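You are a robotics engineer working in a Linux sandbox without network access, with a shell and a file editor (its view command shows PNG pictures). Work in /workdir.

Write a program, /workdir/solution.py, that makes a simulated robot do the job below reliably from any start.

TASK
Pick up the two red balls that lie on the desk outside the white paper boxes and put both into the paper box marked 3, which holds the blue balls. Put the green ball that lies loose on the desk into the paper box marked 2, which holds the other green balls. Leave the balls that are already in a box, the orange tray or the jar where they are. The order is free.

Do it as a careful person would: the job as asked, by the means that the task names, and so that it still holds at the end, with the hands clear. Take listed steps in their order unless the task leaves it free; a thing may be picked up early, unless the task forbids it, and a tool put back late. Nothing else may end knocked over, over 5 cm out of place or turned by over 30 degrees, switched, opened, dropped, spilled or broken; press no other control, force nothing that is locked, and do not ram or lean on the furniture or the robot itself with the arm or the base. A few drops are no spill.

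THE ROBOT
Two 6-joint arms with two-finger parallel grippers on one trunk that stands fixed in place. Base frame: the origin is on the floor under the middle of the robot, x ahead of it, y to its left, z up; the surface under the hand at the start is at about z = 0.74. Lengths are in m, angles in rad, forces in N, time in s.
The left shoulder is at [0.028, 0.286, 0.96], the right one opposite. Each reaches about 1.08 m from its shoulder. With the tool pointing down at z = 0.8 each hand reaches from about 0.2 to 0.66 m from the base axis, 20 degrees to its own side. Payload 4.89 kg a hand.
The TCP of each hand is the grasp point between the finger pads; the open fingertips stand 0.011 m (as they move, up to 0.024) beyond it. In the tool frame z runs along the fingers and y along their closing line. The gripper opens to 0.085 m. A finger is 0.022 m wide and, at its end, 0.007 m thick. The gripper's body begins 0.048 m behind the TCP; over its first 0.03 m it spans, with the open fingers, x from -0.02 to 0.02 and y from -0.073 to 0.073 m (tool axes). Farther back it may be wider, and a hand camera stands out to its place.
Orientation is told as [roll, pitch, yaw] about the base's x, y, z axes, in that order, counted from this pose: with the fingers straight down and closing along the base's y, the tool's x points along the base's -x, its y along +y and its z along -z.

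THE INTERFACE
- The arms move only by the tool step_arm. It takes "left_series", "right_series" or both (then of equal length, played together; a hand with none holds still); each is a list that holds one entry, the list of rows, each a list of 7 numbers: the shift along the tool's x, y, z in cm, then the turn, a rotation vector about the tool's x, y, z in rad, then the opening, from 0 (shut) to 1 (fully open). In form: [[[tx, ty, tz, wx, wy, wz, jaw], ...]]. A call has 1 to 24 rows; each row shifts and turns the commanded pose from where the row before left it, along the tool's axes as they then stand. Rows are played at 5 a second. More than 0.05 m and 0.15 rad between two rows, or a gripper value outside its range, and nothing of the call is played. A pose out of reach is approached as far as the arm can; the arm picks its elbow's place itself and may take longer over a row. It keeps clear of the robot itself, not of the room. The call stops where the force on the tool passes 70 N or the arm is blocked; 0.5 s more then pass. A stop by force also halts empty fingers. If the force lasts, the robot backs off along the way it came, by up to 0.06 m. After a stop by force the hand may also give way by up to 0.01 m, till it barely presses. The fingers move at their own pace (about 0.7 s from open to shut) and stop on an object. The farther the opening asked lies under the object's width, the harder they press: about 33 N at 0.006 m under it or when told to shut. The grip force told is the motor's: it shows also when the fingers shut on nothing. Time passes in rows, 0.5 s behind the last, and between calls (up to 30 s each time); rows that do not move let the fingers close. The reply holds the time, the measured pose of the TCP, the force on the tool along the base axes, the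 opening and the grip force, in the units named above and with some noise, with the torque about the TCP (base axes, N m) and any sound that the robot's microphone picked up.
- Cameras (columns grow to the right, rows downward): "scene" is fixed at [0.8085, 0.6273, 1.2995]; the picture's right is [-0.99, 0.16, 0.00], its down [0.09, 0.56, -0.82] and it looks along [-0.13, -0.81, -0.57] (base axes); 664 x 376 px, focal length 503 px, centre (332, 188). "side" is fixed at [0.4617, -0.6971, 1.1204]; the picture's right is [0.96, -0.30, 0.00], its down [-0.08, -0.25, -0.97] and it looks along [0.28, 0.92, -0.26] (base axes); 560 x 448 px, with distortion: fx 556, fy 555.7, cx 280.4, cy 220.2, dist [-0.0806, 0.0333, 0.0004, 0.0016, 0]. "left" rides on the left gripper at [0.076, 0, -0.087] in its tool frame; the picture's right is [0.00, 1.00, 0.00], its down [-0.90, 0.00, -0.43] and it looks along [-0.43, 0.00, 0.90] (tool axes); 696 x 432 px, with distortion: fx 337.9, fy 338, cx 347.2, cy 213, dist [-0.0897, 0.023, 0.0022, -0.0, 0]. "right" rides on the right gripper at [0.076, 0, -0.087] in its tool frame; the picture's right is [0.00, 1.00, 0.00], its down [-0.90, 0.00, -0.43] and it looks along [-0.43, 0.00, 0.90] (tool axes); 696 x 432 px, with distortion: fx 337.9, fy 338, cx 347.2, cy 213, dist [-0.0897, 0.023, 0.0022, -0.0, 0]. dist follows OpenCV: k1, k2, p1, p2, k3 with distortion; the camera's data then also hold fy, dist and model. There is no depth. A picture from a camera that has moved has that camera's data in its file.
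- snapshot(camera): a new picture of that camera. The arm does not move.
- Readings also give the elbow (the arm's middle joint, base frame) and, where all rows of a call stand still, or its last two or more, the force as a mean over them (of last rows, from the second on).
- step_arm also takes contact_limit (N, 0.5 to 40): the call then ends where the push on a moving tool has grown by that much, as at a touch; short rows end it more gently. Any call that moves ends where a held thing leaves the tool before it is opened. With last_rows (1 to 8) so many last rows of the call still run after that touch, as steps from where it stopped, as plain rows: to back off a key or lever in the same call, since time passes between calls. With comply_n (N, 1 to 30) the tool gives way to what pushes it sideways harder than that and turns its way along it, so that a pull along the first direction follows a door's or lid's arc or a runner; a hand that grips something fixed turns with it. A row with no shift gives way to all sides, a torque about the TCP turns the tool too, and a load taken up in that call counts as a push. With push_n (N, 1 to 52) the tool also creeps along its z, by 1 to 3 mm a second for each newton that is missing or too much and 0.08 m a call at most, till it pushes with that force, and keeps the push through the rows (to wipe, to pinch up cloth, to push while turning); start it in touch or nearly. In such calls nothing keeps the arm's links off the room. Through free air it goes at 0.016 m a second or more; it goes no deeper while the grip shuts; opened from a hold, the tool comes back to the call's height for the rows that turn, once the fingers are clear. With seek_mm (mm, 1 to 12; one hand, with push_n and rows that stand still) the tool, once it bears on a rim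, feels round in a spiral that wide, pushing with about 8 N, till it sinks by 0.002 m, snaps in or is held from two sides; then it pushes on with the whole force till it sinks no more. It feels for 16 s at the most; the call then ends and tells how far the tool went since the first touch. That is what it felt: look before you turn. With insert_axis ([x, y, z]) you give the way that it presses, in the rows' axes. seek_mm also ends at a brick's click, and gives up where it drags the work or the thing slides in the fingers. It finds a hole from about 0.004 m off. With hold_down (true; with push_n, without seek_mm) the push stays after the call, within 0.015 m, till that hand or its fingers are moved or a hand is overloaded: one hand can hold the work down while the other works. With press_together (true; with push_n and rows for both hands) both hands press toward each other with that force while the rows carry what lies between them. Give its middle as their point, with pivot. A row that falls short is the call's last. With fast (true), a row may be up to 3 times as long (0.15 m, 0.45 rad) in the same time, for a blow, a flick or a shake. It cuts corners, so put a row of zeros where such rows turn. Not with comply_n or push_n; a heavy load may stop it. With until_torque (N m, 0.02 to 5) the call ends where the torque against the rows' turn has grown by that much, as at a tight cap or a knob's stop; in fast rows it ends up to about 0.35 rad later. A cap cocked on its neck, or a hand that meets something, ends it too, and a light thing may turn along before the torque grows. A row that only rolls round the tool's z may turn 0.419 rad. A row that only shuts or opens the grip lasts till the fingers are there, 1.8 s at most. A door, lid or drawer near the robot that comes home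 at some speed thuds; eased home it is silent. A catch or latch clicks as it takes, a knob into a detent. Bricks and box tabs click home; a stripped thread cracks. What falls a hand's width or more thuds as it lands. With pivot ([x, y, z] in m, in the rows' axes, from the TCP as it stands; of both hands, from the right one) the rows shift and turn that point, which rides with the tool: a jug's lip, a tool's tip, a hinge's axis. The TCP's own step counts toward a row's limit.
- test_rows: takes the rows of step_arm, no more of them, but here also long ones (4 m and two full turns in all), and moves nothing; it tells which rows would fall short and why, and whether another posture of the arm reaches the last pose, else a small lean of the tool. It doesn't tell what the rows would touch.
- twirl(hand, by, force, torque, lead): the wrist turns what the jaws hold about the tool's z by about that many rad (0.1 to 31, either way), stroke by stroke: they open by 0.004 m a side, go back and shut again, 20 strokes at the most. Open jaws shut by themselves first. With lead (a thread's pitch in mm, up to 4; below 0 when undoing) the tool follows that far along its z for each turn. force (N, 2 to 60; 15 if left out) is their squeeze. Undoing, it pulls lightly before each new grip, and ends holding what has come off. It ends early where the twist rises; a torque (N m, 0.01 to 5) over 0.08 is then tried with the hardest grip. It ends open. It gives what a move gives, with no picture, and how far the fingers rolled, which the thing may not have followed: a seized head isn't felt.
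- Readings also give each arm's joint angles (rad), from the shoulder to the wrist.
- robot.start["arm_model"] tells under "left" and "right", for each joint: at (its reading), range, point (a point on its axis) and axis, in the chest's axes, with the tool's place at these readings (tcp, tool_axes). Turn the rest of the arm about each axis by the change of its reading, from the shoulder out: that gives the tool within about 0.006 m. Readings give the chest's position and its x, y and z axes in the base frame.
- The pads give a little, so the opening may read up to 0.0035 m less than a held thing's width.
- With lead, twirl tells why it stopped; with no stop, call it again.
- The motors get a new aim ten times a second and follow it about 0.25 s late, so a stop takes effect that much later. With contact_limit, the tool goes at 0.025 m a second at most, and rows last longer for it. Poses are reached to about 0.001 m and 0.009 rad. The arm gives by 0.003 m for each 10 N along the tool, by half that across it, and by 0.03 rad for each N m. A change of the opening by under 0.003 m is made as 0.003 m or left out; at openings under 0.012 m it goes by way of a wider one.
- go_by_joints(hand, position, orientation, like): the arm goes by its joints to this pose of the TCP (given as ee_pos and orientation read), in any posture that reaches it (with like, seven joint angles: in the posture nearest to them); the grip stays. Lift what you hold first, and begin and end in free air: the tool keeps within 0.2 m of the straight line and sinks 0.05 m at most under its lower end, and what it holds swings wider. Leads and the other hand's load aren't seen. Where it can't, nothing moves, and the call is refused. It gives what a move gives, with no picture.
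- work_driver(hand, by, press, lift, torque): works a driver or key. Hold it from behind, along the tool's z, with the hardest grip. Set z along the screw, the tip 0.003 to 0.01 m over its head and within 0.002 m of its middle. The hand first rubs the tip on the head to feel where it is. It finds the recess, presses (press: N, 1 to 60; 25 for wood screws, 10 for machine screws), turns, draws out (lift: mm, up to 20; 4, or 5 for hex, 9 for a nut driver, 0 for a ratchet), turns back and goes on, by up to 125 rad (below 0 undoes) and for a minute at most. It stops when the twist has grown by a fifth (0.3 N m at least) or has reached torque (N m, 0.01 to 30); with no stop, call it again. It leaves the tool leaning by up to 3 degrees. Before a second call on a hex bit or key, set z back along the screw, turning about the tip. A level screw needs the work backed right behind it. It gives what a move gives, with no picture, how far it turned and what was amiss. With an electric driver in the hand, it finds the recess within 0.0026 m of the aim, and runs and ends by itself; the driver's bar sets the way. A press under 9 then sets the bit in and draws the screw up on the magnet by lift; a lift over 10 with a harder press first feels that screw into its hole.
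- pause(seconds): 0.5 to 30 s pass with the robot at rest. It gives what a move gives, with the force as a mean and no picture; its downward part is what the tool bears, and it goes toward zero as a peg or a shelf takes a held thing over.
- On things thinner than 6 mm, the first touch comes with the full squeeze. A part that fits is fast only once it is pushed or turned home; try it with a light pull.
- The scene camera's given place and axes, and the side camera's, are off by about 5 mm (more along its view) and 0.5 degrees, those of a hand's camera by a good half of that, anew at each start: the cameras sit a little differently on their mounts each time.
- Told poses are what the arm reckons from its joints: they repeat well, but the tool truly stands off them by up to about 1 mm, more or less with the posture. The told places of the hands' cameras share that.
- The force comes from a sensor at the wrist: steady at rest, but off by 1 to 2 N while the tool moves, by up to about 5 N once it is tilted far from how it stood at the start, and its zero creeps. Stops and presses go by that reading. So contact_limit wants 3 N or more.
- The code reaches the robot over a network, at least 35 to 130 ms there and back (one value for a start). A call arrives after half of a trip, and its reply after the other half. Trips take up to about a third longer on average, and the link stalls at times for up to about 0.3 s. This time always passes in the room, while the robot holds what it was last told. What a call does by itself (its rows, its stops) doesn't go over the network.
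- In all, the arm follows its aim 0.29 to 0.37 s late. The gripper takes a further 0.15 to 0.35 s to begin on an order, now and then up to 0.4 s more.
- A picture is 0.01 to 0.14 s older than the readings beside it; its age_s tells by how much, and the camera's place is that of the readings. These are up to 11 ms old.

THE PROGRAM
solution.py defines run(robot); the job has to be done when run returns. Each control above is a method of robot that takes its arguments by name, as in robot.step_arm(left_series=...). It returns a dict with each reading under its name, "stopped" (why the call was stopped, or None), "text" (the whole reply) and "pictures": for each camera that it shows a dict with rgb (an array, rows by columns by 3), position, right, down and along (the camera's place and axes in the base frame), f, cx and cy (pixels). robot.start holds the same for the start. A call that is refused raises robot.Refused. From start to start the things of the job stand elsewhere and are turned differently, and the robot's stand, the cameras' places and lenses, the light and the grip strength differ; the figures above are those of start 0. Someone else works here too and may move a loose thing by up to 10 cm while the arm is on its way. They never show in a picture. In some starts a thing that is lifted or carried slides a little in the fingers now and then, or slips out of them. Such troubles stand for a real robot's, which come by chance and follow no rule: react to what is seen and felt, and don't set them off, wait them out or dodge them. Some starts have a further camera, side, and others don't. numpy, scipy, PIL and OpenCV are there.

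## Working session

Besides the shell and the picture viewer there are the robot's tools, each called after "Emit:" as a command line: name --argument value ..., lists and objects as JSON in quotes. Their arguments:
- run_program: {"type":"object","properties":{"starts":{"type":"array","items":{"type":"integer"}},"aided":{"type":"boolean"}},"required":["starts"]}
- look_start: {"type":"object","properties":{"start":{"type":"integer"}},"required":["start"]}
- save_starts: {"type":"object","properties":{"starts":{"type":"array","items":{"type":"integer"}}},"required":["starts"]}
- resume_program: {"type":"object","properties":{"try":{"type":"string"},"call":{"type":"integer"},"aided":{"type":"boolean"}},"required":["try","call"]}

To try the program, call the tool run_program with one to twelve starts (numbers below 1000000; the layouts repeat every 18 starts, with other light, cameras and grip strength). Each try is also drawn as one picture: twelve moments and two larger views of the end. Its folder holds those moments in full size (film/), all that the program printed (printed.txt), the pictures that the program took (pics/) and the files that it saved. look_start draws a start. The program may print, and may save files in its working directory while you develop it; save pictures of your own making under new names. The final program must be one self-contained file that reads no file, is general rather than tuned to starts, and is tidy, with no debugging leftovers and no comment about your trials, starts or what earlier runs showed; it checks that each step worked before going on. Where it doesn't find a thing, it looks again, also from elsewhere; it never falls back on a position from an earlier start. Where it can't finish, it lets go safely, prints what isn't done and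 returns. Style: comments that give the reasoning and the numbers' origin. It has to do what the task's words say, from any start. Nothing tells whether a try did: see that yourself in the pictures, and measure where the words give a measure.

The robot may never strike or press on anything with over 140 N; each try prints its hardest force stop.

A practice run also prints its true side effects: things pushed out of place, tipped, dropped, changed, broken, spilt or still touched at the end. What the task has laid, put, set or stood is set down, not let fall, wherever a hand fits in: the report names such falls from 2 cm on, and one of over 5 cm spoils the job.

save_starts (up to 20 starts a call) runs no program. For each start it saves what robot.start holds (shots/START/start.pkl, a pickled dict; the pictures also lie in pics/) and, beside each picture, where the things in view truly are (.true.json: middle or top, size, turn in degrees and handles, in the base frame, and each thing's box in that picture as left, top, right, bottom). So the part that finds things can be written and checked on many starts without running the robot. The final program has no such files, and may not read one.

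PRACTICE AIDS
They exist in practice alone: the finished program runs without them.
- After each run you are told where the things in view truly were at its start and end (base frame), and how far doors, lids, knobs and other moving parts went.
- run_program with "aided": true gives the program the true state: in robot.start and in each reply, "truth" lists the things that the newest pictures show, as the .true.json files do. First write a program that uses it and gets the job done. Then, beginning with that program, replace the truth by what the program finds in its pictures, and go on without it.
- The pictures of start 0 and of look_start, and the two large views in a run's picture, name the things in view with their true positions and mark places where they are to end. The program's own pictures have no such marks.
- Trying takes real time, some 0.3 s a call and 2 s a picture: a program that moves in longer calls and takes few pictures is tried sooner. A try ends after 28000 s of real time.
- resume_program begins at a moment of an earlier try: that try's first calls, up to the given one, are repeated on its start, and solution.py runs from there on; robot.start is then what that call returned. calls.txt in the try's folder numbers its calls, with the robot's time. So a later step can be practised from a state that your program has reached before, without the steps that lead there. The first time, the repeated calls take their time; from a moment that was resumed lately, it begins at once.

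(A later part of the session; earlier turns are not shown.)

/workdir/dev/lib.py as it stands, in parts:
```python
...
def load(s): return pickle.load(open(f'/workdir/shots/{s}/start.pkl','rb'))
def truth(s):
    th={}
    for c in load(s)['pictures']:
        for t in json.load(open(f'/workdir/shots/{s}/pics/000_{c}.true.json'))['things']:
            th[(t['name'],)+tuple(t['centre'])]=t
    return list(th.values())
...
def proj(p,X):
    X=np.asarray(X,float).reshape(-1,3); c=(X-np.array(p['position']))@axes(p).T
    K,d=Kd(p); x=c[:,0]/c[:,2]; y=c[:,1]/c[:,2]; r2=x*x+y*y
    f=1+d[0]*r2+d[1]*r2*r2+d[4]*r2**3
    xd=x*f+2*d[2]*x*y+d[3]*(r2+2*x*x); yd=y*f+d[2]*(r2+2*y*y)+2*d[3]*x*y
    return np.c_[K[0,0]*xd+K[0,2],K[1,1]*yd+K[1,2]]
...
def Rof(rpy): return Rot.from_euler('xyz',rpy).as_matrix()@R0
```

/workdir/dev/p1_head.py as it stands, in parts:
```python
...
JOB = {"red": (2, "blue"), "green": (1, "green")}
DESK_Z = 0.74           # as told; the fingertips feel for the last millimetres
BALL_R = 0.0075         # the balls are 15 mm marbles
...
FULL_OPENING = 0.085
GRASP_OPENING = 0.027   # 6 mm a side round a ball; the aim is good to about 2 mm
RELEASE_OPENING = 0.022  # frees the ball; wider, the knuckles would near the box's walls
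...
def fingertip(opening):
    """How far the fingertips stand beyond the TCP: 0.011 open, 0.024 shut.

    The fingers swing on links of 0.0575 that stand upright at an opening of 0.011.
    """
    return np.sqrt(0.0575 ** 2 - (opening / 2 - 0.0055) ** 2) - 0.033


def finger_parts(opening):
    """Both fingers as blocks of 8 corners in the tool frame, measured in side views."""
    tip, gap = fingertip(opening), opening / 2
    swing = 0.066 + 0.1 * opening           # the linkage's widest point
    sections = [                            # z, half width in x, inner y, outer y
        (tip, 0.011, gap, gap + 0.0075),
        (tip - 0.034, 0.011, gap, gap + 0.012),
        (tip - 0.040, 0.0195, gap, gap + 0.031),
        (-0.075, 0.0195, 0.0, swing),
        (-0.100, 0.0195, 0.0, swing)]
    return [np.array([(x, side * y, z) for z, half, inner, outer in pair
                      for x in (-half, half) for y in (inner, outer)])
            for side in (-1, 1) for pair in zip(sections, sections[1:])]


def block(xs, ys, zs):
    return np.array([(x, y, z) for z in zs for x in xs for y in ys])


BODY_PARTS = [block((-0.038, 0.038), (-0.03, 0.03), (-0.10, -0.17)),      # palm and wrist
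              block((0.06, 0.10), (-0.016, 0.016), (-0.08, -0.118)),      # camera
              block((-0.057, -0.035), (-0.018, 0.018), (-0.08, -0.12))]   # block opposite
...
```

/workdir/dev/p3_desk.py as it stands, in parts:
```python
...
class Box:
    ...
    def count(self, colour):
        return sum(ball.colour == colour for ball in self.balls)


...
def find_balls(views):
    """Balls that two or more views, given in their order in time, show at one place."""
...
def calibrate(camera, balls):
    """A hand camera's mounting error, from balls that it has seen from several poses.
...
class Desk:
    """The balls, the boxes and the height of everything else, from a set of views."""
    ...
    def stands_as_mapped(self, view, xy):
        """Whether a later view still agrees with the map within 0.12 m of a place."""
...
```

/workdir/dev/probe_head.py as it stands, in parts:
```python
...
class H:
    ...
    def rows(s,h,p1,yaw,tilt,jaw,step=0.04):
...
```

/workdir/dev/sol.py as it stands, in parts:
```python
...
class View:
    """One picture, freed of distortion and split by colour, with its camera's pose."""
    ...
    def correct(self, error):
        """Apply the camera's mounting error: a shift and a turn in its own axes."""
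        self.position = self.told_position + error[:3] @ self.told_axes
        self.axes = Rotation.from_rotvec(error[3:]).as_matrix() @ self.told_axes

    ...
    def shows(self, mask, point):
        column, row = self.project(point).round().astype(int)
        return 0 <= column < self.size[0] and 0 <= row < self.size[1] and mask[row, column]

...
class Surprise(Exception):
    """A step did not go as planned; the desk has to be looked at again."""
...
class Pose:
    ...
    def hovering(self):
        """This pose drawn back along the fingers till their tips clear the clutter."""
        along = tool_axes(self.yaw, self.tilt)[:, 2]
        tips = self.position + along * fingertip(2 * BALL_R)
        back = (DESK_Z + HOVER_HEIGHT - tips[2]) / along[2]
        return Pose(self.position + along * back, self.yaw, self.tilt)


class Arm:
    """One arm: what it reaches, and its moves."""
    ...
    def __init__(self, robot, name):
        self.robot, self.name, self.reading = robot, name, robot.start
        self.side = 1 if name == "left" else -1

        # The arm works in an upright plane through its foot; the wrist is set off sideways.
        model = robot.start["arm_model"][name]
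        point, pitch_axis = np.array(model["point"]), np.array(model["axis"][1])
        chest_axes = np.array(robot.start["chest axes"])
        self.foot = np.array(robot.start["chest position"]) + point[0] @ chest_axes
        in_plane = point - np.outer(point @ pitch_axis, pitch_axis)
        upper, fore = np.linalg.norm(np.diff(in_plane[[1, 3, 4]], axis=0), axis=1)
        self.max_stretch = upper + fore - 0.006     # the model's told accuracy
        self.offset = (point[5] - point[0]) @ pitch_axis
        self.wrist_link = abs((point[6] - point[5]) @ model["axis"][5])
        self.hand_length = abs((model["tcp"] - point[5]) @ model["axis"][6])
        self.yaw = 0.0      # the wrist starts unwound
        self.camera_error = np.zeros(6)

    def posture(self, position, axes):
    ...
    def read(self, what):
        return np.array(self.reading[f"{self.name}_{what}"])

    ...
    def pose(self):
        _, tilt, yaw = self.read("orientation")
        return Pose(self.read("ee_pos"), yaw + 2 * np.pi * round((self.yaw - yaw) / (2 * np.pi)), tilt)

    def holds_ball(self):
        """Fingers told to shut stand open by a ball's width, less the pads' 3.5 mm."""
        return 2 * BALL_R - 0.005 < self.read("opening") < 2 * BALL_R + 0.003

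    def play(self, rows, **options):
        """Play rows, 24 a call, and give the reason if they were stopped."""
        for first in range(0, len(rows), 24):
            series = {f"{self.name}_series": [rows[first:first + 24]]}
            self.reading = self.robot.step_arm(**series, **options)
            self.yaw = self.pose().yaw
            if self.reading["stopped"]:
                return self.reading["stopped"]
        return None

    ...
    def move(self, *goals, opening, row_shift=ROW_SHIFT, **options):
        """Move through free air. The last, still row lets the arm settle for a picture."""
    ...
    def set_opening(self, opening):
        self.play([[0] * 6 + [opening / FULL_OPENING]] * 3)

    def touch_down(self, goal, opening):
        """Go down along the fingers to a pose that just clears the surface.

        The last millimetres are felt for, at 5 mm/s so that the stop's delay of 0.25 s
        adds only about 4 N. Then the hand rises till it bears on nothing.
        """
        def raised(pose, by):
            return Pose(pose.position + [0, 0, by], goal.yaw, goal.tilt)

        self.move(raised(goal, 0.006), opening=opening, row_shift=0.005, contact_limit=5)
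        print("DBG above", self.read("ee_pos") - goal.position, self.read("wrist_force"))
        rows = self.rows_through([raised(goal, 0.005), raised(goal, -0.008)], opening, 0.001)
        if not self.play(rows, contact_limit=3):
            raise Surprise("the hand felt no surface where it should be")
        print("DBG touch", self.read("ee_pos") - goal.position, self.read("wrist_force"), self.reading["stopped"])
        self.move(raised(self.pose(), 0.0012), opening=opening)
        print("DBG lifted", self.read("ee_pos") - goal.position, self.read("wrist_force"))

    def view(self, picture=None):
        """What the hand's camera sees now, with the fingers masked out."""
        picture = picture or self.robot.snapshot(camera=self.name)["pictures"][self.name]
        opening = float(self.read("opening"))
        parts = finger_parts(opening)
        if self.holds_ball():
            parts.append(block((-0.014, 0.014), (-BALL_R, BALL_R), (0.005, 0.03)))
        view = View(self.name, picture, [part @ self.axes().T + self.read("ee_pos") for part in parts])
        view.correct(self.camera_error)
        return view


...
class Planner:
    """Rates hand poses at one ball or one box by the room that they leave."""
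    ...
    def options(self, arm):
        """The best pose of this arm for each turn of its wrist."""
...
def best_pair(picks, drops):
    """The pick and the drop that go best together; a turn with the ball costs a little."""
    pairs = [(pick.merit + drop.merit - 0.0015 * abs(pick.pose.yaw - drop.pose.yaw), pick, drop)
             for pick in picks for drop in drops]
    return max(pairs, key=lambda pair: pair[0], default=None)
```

```bash
cd /workdir/dev; python3 - <<'E'
s=open('p1_head.py').read()
a=s.index("def finger_parts"); b=s.index("def block")
s=s[:a]+'''def finger_parts(opening):
    """Both fingers as blocks of 8 corners in the tool frame, measured in side views."""
    tip, gap = fingertip(opening), opening / 2
    knee, knee_z = 0.064 + 0.06 * opening, -0.061 - 0.31 * opening  # the linkage's widest point
    # Cross sections: z, half width in x, inner y, outer y.
    finger = [(tip, 0.011, gap, gap + 0.0075),
              (tip - 0.036, 0.011, gap, gap + 0.013),
              (tip - 0.046, 0.0135, gap, gap + 0.030),
              (knee_z, 0.0135, 0.02, knee),
              (-0.1, 0.0135, 0.02, 0.05)]
    inner_link = [(tip - 0.038, 0.0195, gap + 0.001, gap + 0.014), (-0.08, 0.0195, 0.005, 0.03)]
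    pairs = [*zip(finger, finger[1:]), inner_link]
    return [np.array([(x, side * y, z) for z, half, inner, outer in pair
                      for x in (-half, half) for y in (inner, outer)])
            for side in (-1, 1) for pair in pairs]


'''+s[b:]
open('p1_head.py','w').write(s)
E
cat p1_head.py p2_vision.py p3_desk.py p4_arm.py p5_plan.py > sol.py; cat > t6.py <<'E'
from sol import *
import lib,pickle
G=pickle.load(open('../runs/004_start9/g.pkl','rb')); ims=[]
for r,p,hp in G:
    R=lib.Rof(r['right_orientation']);t=np.array(r['right_ee_pos']); print(r['right_opening'])
    u,v=lib.proj(p,t+R@[0,0,-0.05])[0]; k=2.6; x0,y0=u-125,v-130
    im=cv2.warpAffine(p['rgb'][:,:,::-1].copy(),np.array([[k,0,-k*x0],[0,k,-k*y0]]),(650,650),flags=cv2.INTER_CUBIC); im=(255*(im/255.)**0.55).astype(np.uint8)
    for part in finger_parts(r['right_opening'])+BODY_PARTS:
        q=(lib.proj(p,part@R.T+t)-[x0,y0])*k; cv2.polylines(im,[cv2.convexHull(q.round().astype(np.int32))],True,(0,0,255))
    ims.append(im)
im=(255*(hp['rgb'][:,:,::-1]/255.)**0.6).astype(np.uint8).copy()
for part in finger_parts(r['right_opening']):
    q=lib.proj(hp,part@R.T+t); cv2.polylines(im,[cv2.convexHull(q.round().astype(np.int32))],True,(0,0,255))
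ims.append(np.vstack([im[:,120:570],np.zeros((218,450,3),np.uint8)]))
cv2.imwrite('a.png',np.hstack(ims))
E
python3 t6.py
```

```text
0.0224
0.0224
```

View /workdir/dev/a.png

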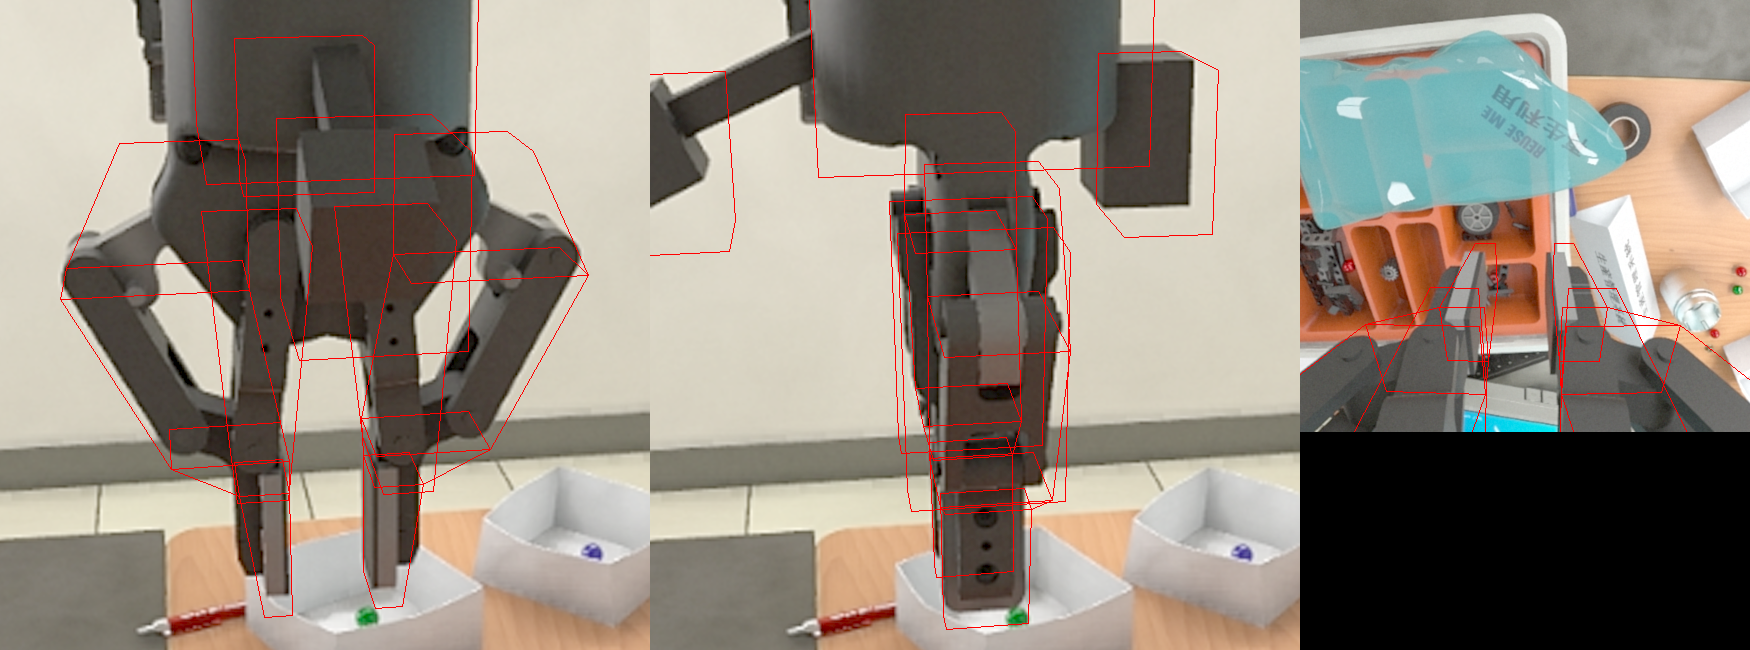

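```bash
cd /workdir/dev; python3 - <<'E'
s=open('p1_head.py').read()
s=s.replace('''              (tip - 0.036, 0.011, gap, gap + 0.013),
              (tip - 0.046, 0.0135, gap, gap + 0.030),''','''              (tip - 0.007, 0.011, gap, gap + 0.014),
              (tip - 0.038, 0.011, gap, gap + 0.014),
              (tip - 0.047, 0.0135, gap, gap + 0.030),''')
s=s.replace("block((-0.038, 0.038), (-0.03, 0.03), (-0.10, -0.17))","block((-0.038, 0.038), (-0.038, 0.038), (-0.1, -0.17))")
open('p1_head.py','w').write(s)
E
cat > p6_job.py <<'E'
# ---------------------------------------------------------------------------------------
# The job
# ---------------------------------------------------------------------------------------

# Survey poses of each hand: x and y of the TCP from the middle of the work, yaw, tilt.
# The camera goes round the middle, so no side of a thing stays hidden, and the three
# yaws are what calibrates it. From this height one picture spans all four boxes.
SURVEY = {"left": [(-0.07, 0.05, 0.0, 0.15), (0.01, 0.07, -1.57, 0.1), (0.05, 0.09, -2.8, 0.3)],
          "right": [(-0.07, -0.10, 0.0, 0.15), (0.01, -0.10, 1.57, 0.1), (0.04, -0.05, 2.9, 0.3)]}
SURVEY_Z = DESK_Z + 0.28
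MAX_ROUNDS = 12         # three for the balls, one for the check, the rest for surprises


class Job:
    def __init__(self, robot):
        self.robot = robot
        self.arms = [Arm(robot, "left"), Arm(robot, "right")]
        self.middle = self.first_guess()
        self.active = None      # the arm that is over the desk

    def first_guess(self):
        """The middle of the balls that the start pictures show."""
        pictures = self.robot.start["pictures"]
        views = [arm.view(pictures[arm.name]) for arm in self.arms]
        views += [View(name, pictures[name]) for name in pictures if name not in SURVEY]
        places = []
        for xy in (spot.xy() for view in views for spot in view.spots):
            if all(np.linalg.norm(xy - known) > 0.02 for known in places):
                places.append(xy)
        # With too little in view, begin where the two hands' reaches overlap best.
        if len(places) < 4:
            return np.array([0.75, 0.0])
        places = np.array(places)
        away = np.linalg.norm(places - np.median(places, axis=0), axis=1)
        return places[away <= max(0.22, np.median(away))].mean(axis=0)

    def park(self, arm):
        """Draw a hand up, and back to its own side, out of the other's way."""
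        self.rise(arm)
        place = np.array([0.55, 0.38 * arm.side, DESK_Z + 0.33])
        arm.move(Pose(place, arm.yaw, 0.0), opening=arm.opening)

    def rise(self, arm):
        """Leave the clutter along the fingers, then go up over the middle."""
        pose = arm.pose()
        if pose.position[2] < SURVEY_Z - 0.1:
            hover = pose.hovering()
            way = [hover] if hover.position[2] > pose.position[2] + 0.005 else []
            arm.move(*way, Pose(self.station(), pose.yaw, pose.tilt), opening=arm.opening)

    def station(self):
        """Where a hand can turn freely: high over the middle, well off the monitor."""
        return np.r_[self.middle, SURVEY_Z - 0.06]

    def use(self, arm):
        for other in self.arms:
            if other is not arm and self.active in (other, None):
                self.park(other)
        self.active = arm

    def survey(self):
        views = []
        for arm in sorted(self.arms, key=lambda arm: arm is not self.active):
            self.use(arm)
            self.rise(arm)
            stops = SURVEY[arm.name]
            if abs(arm.yaw - stops[-1][2]) < abs(arm.yaw - stops[0][2]):
                stops = stops[::-1]
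            for dx, dy, yaw, tilt in stops:
                arm.move(Pose(np.r_[self.middle + (dx, dy), SURVEY_Z], yaw, tilt),
                         opening=0.0 if arm.holds_ball() else FULL_OPENING)
                views.append(arm.view())
        balls = find_balls(views)
        for arm in self.arms:
            arm.camera_error = calibrate(arm.name, balls)
            print("DBG cal", arm.name, (arm.camera_error * 1e3).round(1))
            for view in views:
                if view.camera == arm.name:
                    view.correct(arm.camera_error)
        desk = Desk(views, self.middle)
        print("DBG", self.middle.round(3), [(b.colour[0] + "L" * b.loose, *b.xy.round(4).tolist()) for b in desk.balls], ["".join(b.colour[0] for b in x.balls) for x in desk.boxes])
        return desk

    def box_for(self, desk, colour):
        """The box with the most balls of the colour that marks it."""
        box = max(desk.boxes, key=lambda box: box.count(JOB[colour][1]), default=None)
        if box is None or box.count(JOB[colour][1]) == 0:
            raise Surprise(f"the box with the {JOB[colour][1]} balls was not found")
        return box

    def plan(self, desk, balls):
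        """The ball, arm, pick and drop with the most merit: hemmed-in balls go last."""
        plans = []
        for colour in {ball.colour for ball in balls}:
            in_box = Planner(desk, self.box_for(desk, colour))
            drops = {arm: in_box.options(arm) for arm in self.arms}
            for ball in (ball for ball in balls if ball.colour == colour):
                at_ball = Planner(desk, ball)
                for arm in self.arms:
                    pair = best_pair(at_ball.options(arm), drops[arm])
                    if pair:
                        plans.append((*pair, ball, arm))
        if not plans:
            raise Surprise("no hand reaches both a ball and its box")
        _, pick, drop, ball, arm = max(plans, key=lambda plan: plan[0])
        print("DBG plan", ball.colour, ball.xy.round(3), arm.name, *("y%.2f t%.2f room %.1f" % (o.pose.yaw, o.pose.tilt, o.room * 1e3) for o in (pick, drop)), drop.pose.position.round(3))
        return ball, arm, pick.pose, drop.pose

    def pick(self, desk, arm, ball, grasp):
        self.use(arm)
        turned = Pose(self.station(), grasp.yaw, grasp.tilt)
        arm.move(turned, grasp.hovering(), opening=GRASP_OPENING)

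        # A last look from close by: the ball, or a thing beside it, may have been moved.
        view = arm.view()
        spots = [spot for spot in view.spots if spot.colour == ball.colour
                 and np.linalg.norm(spot.xy() - ball.xy) < 0.006]
        if not spots and not view.shows(view.colours[ball.colour], [*ball.xy, DESK_Z + 1.5 * BALL_R]):
            raise Surprise(f"the {ball.colour} ball is no longer where it was")
        if not desk.stands_as_mapped(view, ball.xy):
            raise Surprise("a thing near the ball has been moved")
        own = [spot.xy() for spot in ball.spots if spot.view.camera == arm.name]
        print("DBG aim mm", [((s.xy() - ball.xy) * 1e3).round(1) for s in spots], ((np.mean(own, axis=0) - ball.xy) * 1e3).round(1) if own else None)
        if spots:
            grasp = Pose(grasp.position + [*(spots[0].xy() - ball.xy), 0], grasp.yaw, grasp.tilt)

        arm.touch_down(grasp, GRASP_OPENING)
        arm.view()  # DBG
        arm.set_opening(0.0)
        print("DBG shut", arm.read("opening"), arm.read("grip_force"), arm.read("wrist_force"))
        if not arm.holds_ball():
            arm.set_opening(GRASP_OPENING)
            raise Surprise("the fingers did not close on the ball")

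    def put(self, desk, arm, drop):
        arm.move(arm.pose().hovering(), drop.hovering(), opening=0.0, row_shift=0.025)
        if not arm.holds_ball():
            raise Surprise("the ball has slipped out")
        if not desk.stands_as_mapped(arm.view(), drop.position[:2]):
            raise Surprise("the box has been moved")
        arm.touch_down(drop, 0.0)
        print("DBG before release", arm.read("opening"))
        arm.set_opening(RELEASE_OPENING)
        arm.move(drop.hovering(), opening=RELEASE_OPENING, row_shift=0.015)

    def run(self):
        for _ in range(MAX_ROUNDS):
            try:
                desk = self.survey()
                balls = [ball for ball in desk.balls if ball.loose and ball.colour in JOB]
                if not balls:
                    break
                ball, arm, grasp, drop = self.plan(desk, balls)
                self.pick(desk, arm, ball, grasp)
                self.put(desk, arm, drop)
            except Surprise as surprise:
                print("Looking again:", surprise)
        self.park(self.active)


def run(robot):
    Job(robot).run()
E
python3 - <<'E'
s=open('p4_arm.py').read()
s=s.replace("        self.camera_error = np.zeros(6)\n","        self.opening = FULL_OPENING     # as last asked for\n        self.camera_error = np.zeros(6)\n")
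s=s.replace("            self.yaw = self.pose().yaw\n","            self.yaw, self.opening = self.pose().yaw, rows[-1][6] * FULL_OPENING\n")
s=s.replace('''        _, tilt, yaw = self.read("orientation")
        return Pose(self.read("ee_pos"), yaw + 2 * np.pi * round((self.yaw - yaw) / (2 * np.pi)), tilt)''','''        """The measured pose; the wrist's last joint tells which way the yaw is wound."""
        _, tilt, yaw = self.read("orientation")
        joints = self.read("joint angles")
        about = self.side * (joints[-1] - joints[0])
        return Pose(self.read("ee_pos"), yaw + 2 * np.pi * round((about - yaw) / (2 * np.pi)), tilt)''')
s=s.replace("        self.yaw = 0.0      # the wrist starts unwound\n","")
s=s.replace("self.yaw, self.opening = self.pose().yaw, rows[-1][6] * FULL_OPENING","self.opening = rows[-1][6] * FULL_OPENING")
open('p4_arm.py','w').write(s)
s=open('p6_job.py').read()
s=s.replace("arm.yaw","arm.pose().yaw")
open('p6_job.py','w').write(s)
E
cat > build.sh <<'E'
cd /workdir/dev; cat p1_head.py p2_vision.py p3_desk.py p4_arm.py p5_plan.py p6_job.py > sol.py; cp sol.py ../solution.py
E
sh build.sh; python3 t5.py | grep -v dict_keys | awk 'NR>1 && $2=="r"'; python3 - <<'E'
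from sol import *
import lib
class Rb: pass
o=[]
for s in range(18):
    rb=Rb(); rb.start=lib.load(s); b=[t for t in lib.truth(s) if t['name']=='paper box' and t['yaw']==-135][0]
    o.append((Job(rb).middle-np.array(b['centre'][:2])+[0.886,0.128]).round(2).tolist())
print(o)
E
```

```text
21 r [ 0.74 -0.06] l  18.2 | y-0.93 t 0.00 r12.0 mon225 | y-0.92 t 0.00 r 6.2    alt r   7.7
21 r [ 0.83 -0.04] l  18.1 | y-0.87 t 0.00 r12.0 mon143 | y-0.92 t 0.00 r 6.2    alt r   7.7
23 r [ 0.85 -0.1 ] l  16.0 | y-0.81 t-0.18 r12.0 mon140 | y-0.86 t 0.00 r 6.2    alt r  15.0
23 r [ 0.93 -0.12] r  12.6 | y 0.43 t-0.06 r12.0 mon 50 | y-0.78 t-0.12 r 6.2    alt l   3.2
24 r [ 0.87 -0.18] r  16.5 | y-1.79 t 0.00 r12.0 mon 90 | y-0.83 t 0.00 r 6.2    alt l   8.6
24 r [0.94 0.06] l  12.7 | y 0.36 t-0.24 r11.8 mon206 | y-0.92 t 0.00 r 6.2    alt r   6.0
25 r [ 0.87 -0.07] l  10.1 | y-0.64 t-0.24 r 7.0 mon162 | y-0.79 t 0.00 r 6.2    alt r  -9.0
25 r [ 0.91 -0.07] l   6.8 | y 2.25 t 0.36 r 5.0 mon104 | y 2.21 t 0.00 r 6.2    alt r  -8.3
27 r [ 0.85 -0.06] l  13.1 | y-0.28 t-0.06 r 9.0 mon172 | y-0.79 t 0.00 r 6.2    alt r  -8.6
27 r [ 0.97 -0.07] l   9.5 | y-0.36 t-0.54 r11.6 mon107 | y-0.79 t 0.00 r 6.2    alt r  -8.9
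28 r [ 0.84 -0.16] l   5.4 | y-0.38 t-0.24 r 7.9 mon234 | y-0.83 t-0.18 r 5.7    alt r  -1.4
28 r [ 0.96 -0.05] l   3.8 | y-0.71 t-0.48 r 8.6 mon176 | y-0.83 t-0.18 r 5.7    alt r  -5.3
29 r [ 0.9  -0.03] l   7.5 | y 0.13 t-0.18 r 9.6 mon211 | y-0.83 t-0.18 r 6.2    alt r -12.0
29 r [ 0.94 -0.12] l   1.6 | y-0.66 t-0.54 r 7.0 mon174 | y-0.83 t-0.18 r 6.2    alt r -10.2
30 r [ 0.79 -0.18] l  13.8 | y-0.90 t-0.18 r12.0 mon221 | y-0.85 t 0.00 r 5.3    alt r   1.5
30 r [ 0.88 -0.09] l  12.3 | y-0.90 t-0.30 r12.0 mon168 | y-0.85 t 0.00 r 5.3    alt r   1.8
31 r [ 0.8  -0.14] l  15.5 | y-0.39 t-0.12 r12.0 mon217 | y-0.84 t-0.06 r 6.5    alt r   3.0
31 r [ 0.84 -0.12] l  15.2 | y 2.30 t 0.18 r12.0 mon153 | y 2.28 t 0.06 r 6.5    alt r   3.0
33 r [ 0.97 -0.08] l  -0.6 | y-0.49 t-0.54 r 5.0 mon169 | y-0.83 t-0.24 r 6.5    alt r -10.8
33 r [ 0.89 -0.14] l   9.7 | y-0.81 t-0.42 r12.0 mon207 | y-0.83 t-0.24 r 6.5    alt r  -8.8
[[0.8, 0.01], [0.77, 0.04], [0.79, 0.02], [0.8, 0.01], [0.8, 0.01], [0.85, 0.04], [0.85, 0.06], [0.84, 0.03], [0.83, 0.03], [0.8, -0.03], [0.8, 0.01], [0.83, 0.05], [0.79, 0.01], [0.78, 0.04], [0.84, 0.04], [0.84, 0.03], [0.8, 0.02], [0.8, 0.01]]
```

```bash
cd /workdir; ls; ls dev runs; cat dev/p1_head.py dev/p2_vision.py
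```

```text
dev
pics
runs
shots
solution.py
start0
dev:
a.png
b.png
build.sh
c1.py
c2.py
c3.py
c4.py
c5.py
lib.py
m_left0.png
m_left1.png
m_right0.png
m_right1.png
m_scene0.png
m_scene1.png
mo.py
mont.py
p1_head.py
p2_dbg.py
p2_vision.py
p3_desk.py
p4_arm.py
p5_plan.py
p6_job.py
probe_head.py
sol.py
t1.py
t2.py
t3.py
t4.py
t5.py
t6.py

runs:
002_start0
003_start21
003_start23
003_start24
003_start25
003_start27
003_start28
003_start29
003_start30
003_start31
003_start33
004_start9
"""Put the loose red balls into box 3 and the loose green ball into box 2.

The job is a loop of one step: survey the desk with both hand cameras, choose a ball,
an arm and hand poses that keep clear of the things around, and move that ball. Any
surprise (a thing was moved, the grip is empty, an early touch) ends the step, and the
next survey shows how things stand. The last survey is the check that the job is done.

Lengths are in m, angles in rad, forces in N, positions in the base frame.
"""
from dataclasses import dataclass

import cv2
import numpy as np
from scipy import ndimage
from scipy.optimize import least_squares
from scipy.spatial.distance import cdist
from scipy.spatial.transform import Rotation

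# Colour of the loose balls: how many there are, and the colour of the balls that tell
# their box from the others (box 3 holds the blue balls, box 2 the green ones).
JOB = {"red": (2, "blue"), "green": (1, "green")}

DESK_Z = 0.74           # as told; the fingertips feel for the last millimetres
BALL_R = 0.0075         # the balls are 15 mm marbles
RIM_HEIGHT = 0.048      # height of a paper box
BOX_SIDE = (0.085, 0.14)  # a box's rim measures 0.10 to 0.12 a side; bounds with slack
BOX_FLOOR = 0.001       # thickness of a box's floor
WALL_FLARE = 0.009      # a wall's foot stands up to this far inside its bulging rim
CLUTTER_HEIGHT = 0.07   # the tallest small thing, the aluminium cup, measures 0.068

FULL_OPENING = 0.085
GRASP_OPENING = 0.027   # 6 mm a side round a ball; the aim is good to about 2 mm
RELEASE_OPENING = 0.022  # frees the ball; wider, the knuckles would near the box's walls
HOVER_HEIGHT = CLUTTER_HEIGHT + 0.015   # fingertips over the desk when moving sideways


# ---------------------------------------------------------------------------------------
# The hand's shape
# ---------------------------------------------------------------------------------------

def tool_axes(yaw, tilt):
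    """Tool axes (columns) for a hand turned by yaw and leaning about its closing line.

    The closing line stays level, so that both fingertips reach equally far down a ball.
    A positive tilt raises the camera's side. Takes numbers or arrays.
    """
    angles = np.stack(np.broadcast_arrays(yaw, tilt), axis=-1)
    return Rotation.from_euler("ZY", angles).as_matrix() @ np.diag([-1.0, 1.0, -1.0])


def fingertip(opening):
    """How far the fingertips stand beyond the TCP: 0.011 open, 0.024 shut.

    The fingers swing on links of 0.0575 that stand upright at an opening of 0.011.
    """
    return np.sqrt(0.0575 ** 2 - (opening / 2 - 0.0055) ** 2) - 0.033


def finger_parts(opening):
    """Both fingers as blocks of 8 corners in the tool frame, measured in side views."""
    tip, gap = fingertip(opening), opening / 2
    knee, knee_z = 0.064 + 0.06 * opening, -0.061 - 0.31 * opening  # the linkage's widest point
    # Cross sections: z, half width in x, inner y, outer y.
    finger = [(tip, 0.011, gap, gap + 0.0075),
              (tip - 0.007, 0.011, gap, gap + 0.014),
              (tip - 0.038, 0.011, gap, gap + 0.014),
              (tip - 0.047, 0.0135, gap, gap + 0.030),
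              (knee_z, 0.0135, 0.02, knee),
              (-0.1, 0.0135, 0.02, 0.05)]
    inner_link = [(tip - 0.038, 0.0195, gap + 0.001, gap + 0.014), (-0.08, 0.0195, 0.005, 0.03)]
    pairs = [*zip(finger, finger[1:]), inner_link]
    return [np.array([(x, side * y, z) for z, half, inner, outer in pair
                      for x in (-half, half) for y in (inner, outer)])
            for side in (-1, 1) for pair in pairs]


def block(xs, ys, zs):
    return np.array([(x, y, z) for z in zs for x in xs for y in ys])


BODY_PARTS = [block((-0.038, 0.038), (-0.038, 0.038), (-0.1, -0.17)),      # palm and wrist
              block((0.06, 0.10), (-0.016, 0.016), (-0.08, -0.118)),      # camera
              block((-0.057, -0.035), (-0.018, 0.018), (-0.08, -0.12))]   # block opposite


def hand_points(opening):
    """Points on the hand's surface: 5 mm apart on the fingertips, wider farther up."""
    points = []
    for part in finger_parts(opening) + BODY_PARTS:
        corners = part.reshape(2, 2, 2, 3)
        spacing = 0.005 if part[:, 2].max() > -0.02 else 0.012
        for axis in range(3):
            first, last = np.take(corners, 0, axis), np.take(corners, -1, axis)
            count = int(np.linalg.norm(last - first, axis=-1).max() / spacing) + 2
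            corners = np.linspace(first, last, count, axis=axis)
        on_surface = np.ones(corners.shape[:3], bool)
        on_surface[1:-1, 1:-1, 1:-1] = False
        points.append(corners[on_surface])
    return np.vstack(points)


# ---------------------------------------------------------------------------------------
# Pictures
# ---------------------------------------------------------------------------------------

def grown(mask, pixels):
    """The mask grown by that many pixels (shrunk, if below zero)."""
    disc = cv2.getStructuringElement(cv2.MORPH_ELLIPSE, (2 * abs(pixels) + 1,) * 2)
    change = cv2.dilate if pixels > 0 else cv2.erode
    return change(mask.astype(np.uint8), disc).astype(bool)


def split(points, count):
    """Masks that part the points into that many compact groups (k-means)."""
    centres = points.mean(axis=0, keepdims=True)
    for _ in range(count):      # seeds: each as far as can be from those before it
        centres = np.vstack([centres, points[cdist(points, centres).min(axis=1).argmax()]])
    centres = centres[1:]
    for _ in range(10):
        groups = cdist(centres, points).argmin(axis=0) == np.arange(count)[:, None]
        centres = groups @ points / np.maximum(groups.sum(axis=1, keepdims=True), 1)
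    return groups


@dataclass
class Spot:
    """A whole ball as one picture shows it."""
    view: "View"
    colour: str
    pixel: np.ndarray
    on_paper: bool

    def xy(self):
        return self.view.on_level(self.pixel, DESK_Z + BALL_R)[:2]


class View:
    """One picture, freed of distortion and split by colour, with its camera's pose."""

    def __init__(self, camera, picture, hand=None):
        """hand: corners (base frame) of the finger parts that hide some of the picture."""
        self.camera = camera
        self.told_position = np.array(picture["position"], float)
        self.told_axes = np.array([picture[k] for k in ("right", "down", "along")], float)
        self.correct(np.zeros(6))

        lens = np.array([[picture["f"], 0, picture["cx"]],
                         [0, picture.get("fy", picture["f"]), picture["cy"]], [0, 0, 1]])
        self.lens = lens.copy()
        self.lens[[0, 1], [0, 1]] *= 0.94   # keeps the corners that undistorting spreads
        self.size = picture["rgb"].shape[1::-1]
        maps = cv2.initUndistortRectifyMap(lens, np.array(picture.get("dist", [0.0] * 5)),
                                           None, self.lens, self.size, cv2.CV_32FC1)
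        rgb = cv2.remap(picture["rgb"].astype(np.float32), *maps, cv2.INTER_LINEAR)
        blank = cv2.remap(np.ones(rgb.shape[:2], np.float32), *maps, cv2.INTER_LINEAR) < 1
        # The 6 px allow for the error of the camera's told place, seen from close by.
        self.seen = ~grown(blank, 2) & ~grown(self.outline_mask(hand or []), 6)

        self.split_colours(rgb)
        self.spots = [spot for colour in self.colours for spot in self.find_spots(colour)]

    def correct(self, error):
        """Apply the camera's mounting error: a shift and a turn in its own axes."""
        self.position = self.told_position + error[:3] @ self.told_axes
        self.axes = Rotation.from_rotvec(error[3:]).as_matrix() @ self.told_axes

    def project(self, points):
        image = (np.asarray(points) - self.position) @ (self.lens @ self.axes).T
        return image[..., :2] / np.maximum(image[..., 2:], 1e-3)

    def on_level(self, pixels, z):
        """Where the pixels' rays meet the level z."""
        pixels = np.asarray(pixels, float)
        rays = np.concatenate([pixels, np.ones_like(pixels[..., :1])], axis=-1)
        rays = rays @ np.linalg.inv(self.lens).T @ self.axes
        return self.position + rays * (z - self.position[2]) / np.minimum(rays[..., 2:], -1e-3)

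    def outline_mask(self, bodies):
        """The pixels that convex bodies, each given by its corners, cover."""
        mask = np.zeros(self.size[::-1], np.uint8)
        for corners in bodies:
            pixels = np.clip(self.project(corners), -1e4, 1e4).round().astype(np.int32)
            cv2.fillConvexPoly(mask, cv2.convexHull(pixels), 1)
        return mask.astype(bool)

    def shows(self, mask, point):
        column, row = self.project(point).round().astype(int)
        return 0 <= column < self.size[0] and 0 <= row < self.size[1] and mask[row, column]

    def split_colours(self, rgb):
        """Masks from log ratios of the channels, which shade and exposure hardly change.

        Typical (warm, yellow): paper (0, 0), wood (0.4, 0.35), a red ball (1.4, 0.1), a
        green one (-1, 1), a blue one (0.1, -0.8). The bounds lie at the blurred edge
        between a ball and its ground. The 10 grey levels calm the noise of dark pixels.
        """
        red, green, blue = cv2.split(cv2.GaussianBlur(rgb, (0, 0), 0.7) + 10)
        warm, yellow = np.log(red / green), np.log(green / blue)
        colours = {"red": (warm - yellow > 0.35) & (warm > 0.3) & (red - green > 25),
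                   "green": (yellow - warm > 0.35) & (warm < 0.05) & (yellow > 0.12),
                   "blue": (yellow < -0.27) & (warm > -0.15) & (warm < 0.35)}
        # Closing and filling gives a ball back its white highlights.
        self.colours = {name: ndimage.binary_fill_holes(grown(grown(mask, 1), -1)) & self.seen
                        for name, mask in colours.items()}

        # The colour cast is taken out by judging against this picture's own wood. Walls
        # that catch the wood's glow have under 0.65 of its tint.
        woody = self.seen & (warm > 0.22) & (warm < 0.75) & (yellow > 0.1) & (red > 45)
        woody &= np.abs(warm - yellow) < 0.3
        tint = warm + yellow
        wood_tint = np.median(tint[woody]) if woody.any() else 0.75
        wood_red = np.median(red[woody]) if woody.any() else 170
        self.wood = grown(grown(woody & (tint > 0.65 * wood_tint), -1), 1)
        self.paper = self.seen & (tint < 0.5 * wood_tint) & (green > 0.45 * wood_red)

    def find_spots(self, colour):
        """The blobs of this colour that are whole balls on the desk, alone or touching."""
        blobs, _ = ndimage.label(self.colours[colour])
        for label in range(1, blobs.max() + 1):
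            blob = blobs == label
            pixels = np.argwhere(blob)[:, ::-1].astype(float)
            middle = pixels.mean(axis=0)
            depth = (self.on_level(middle, DESK_Z + BALL_R) - self.position) @ self.axes[2]
            radius = self.lens[0, 0] * BALL_R / depth
            # Measure in ball radii; off the picture's middle a ball is drawn out radially.
            slant = (middle - self.lens[:2, 2]) / self.lens[0, 0]
            to_radii = np.linalg.cholesky(np.linalg.inv(np.eye(2) + np.outer(slant, slant))) / radius
            area = len(pixels) * np.linalg.det(to_radii) / np.pi
            count = round(area / 0.95)      # blur leaves a ball 0.75 to 1.15 of its area
            if radius < 3 or not 1 <= count <= 4 or not 0.68 < area / count < 1.3:
                continue
            if not self.seen[grown(blob, 1)].all():
                continue
            # Pieces of the red pen, and balls half hidden by a wall, are not round.
            groups = split(pixels @ to_radii, count)
            spreads = [np.linalg.eigvalsh(np.cov((pixels[g] @ to_radii).T)) for g in groups]
            if all(short / long > 0.72 for short, long in spreads):
                ring = grown(blob, round(radius)) & ~grown(blob, 2) & self.seen
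                for group in groups:
                    yield Spot(self, colour, pixels[group].mean(axis=0), self.paper[ring].mean() > 0.5)
```

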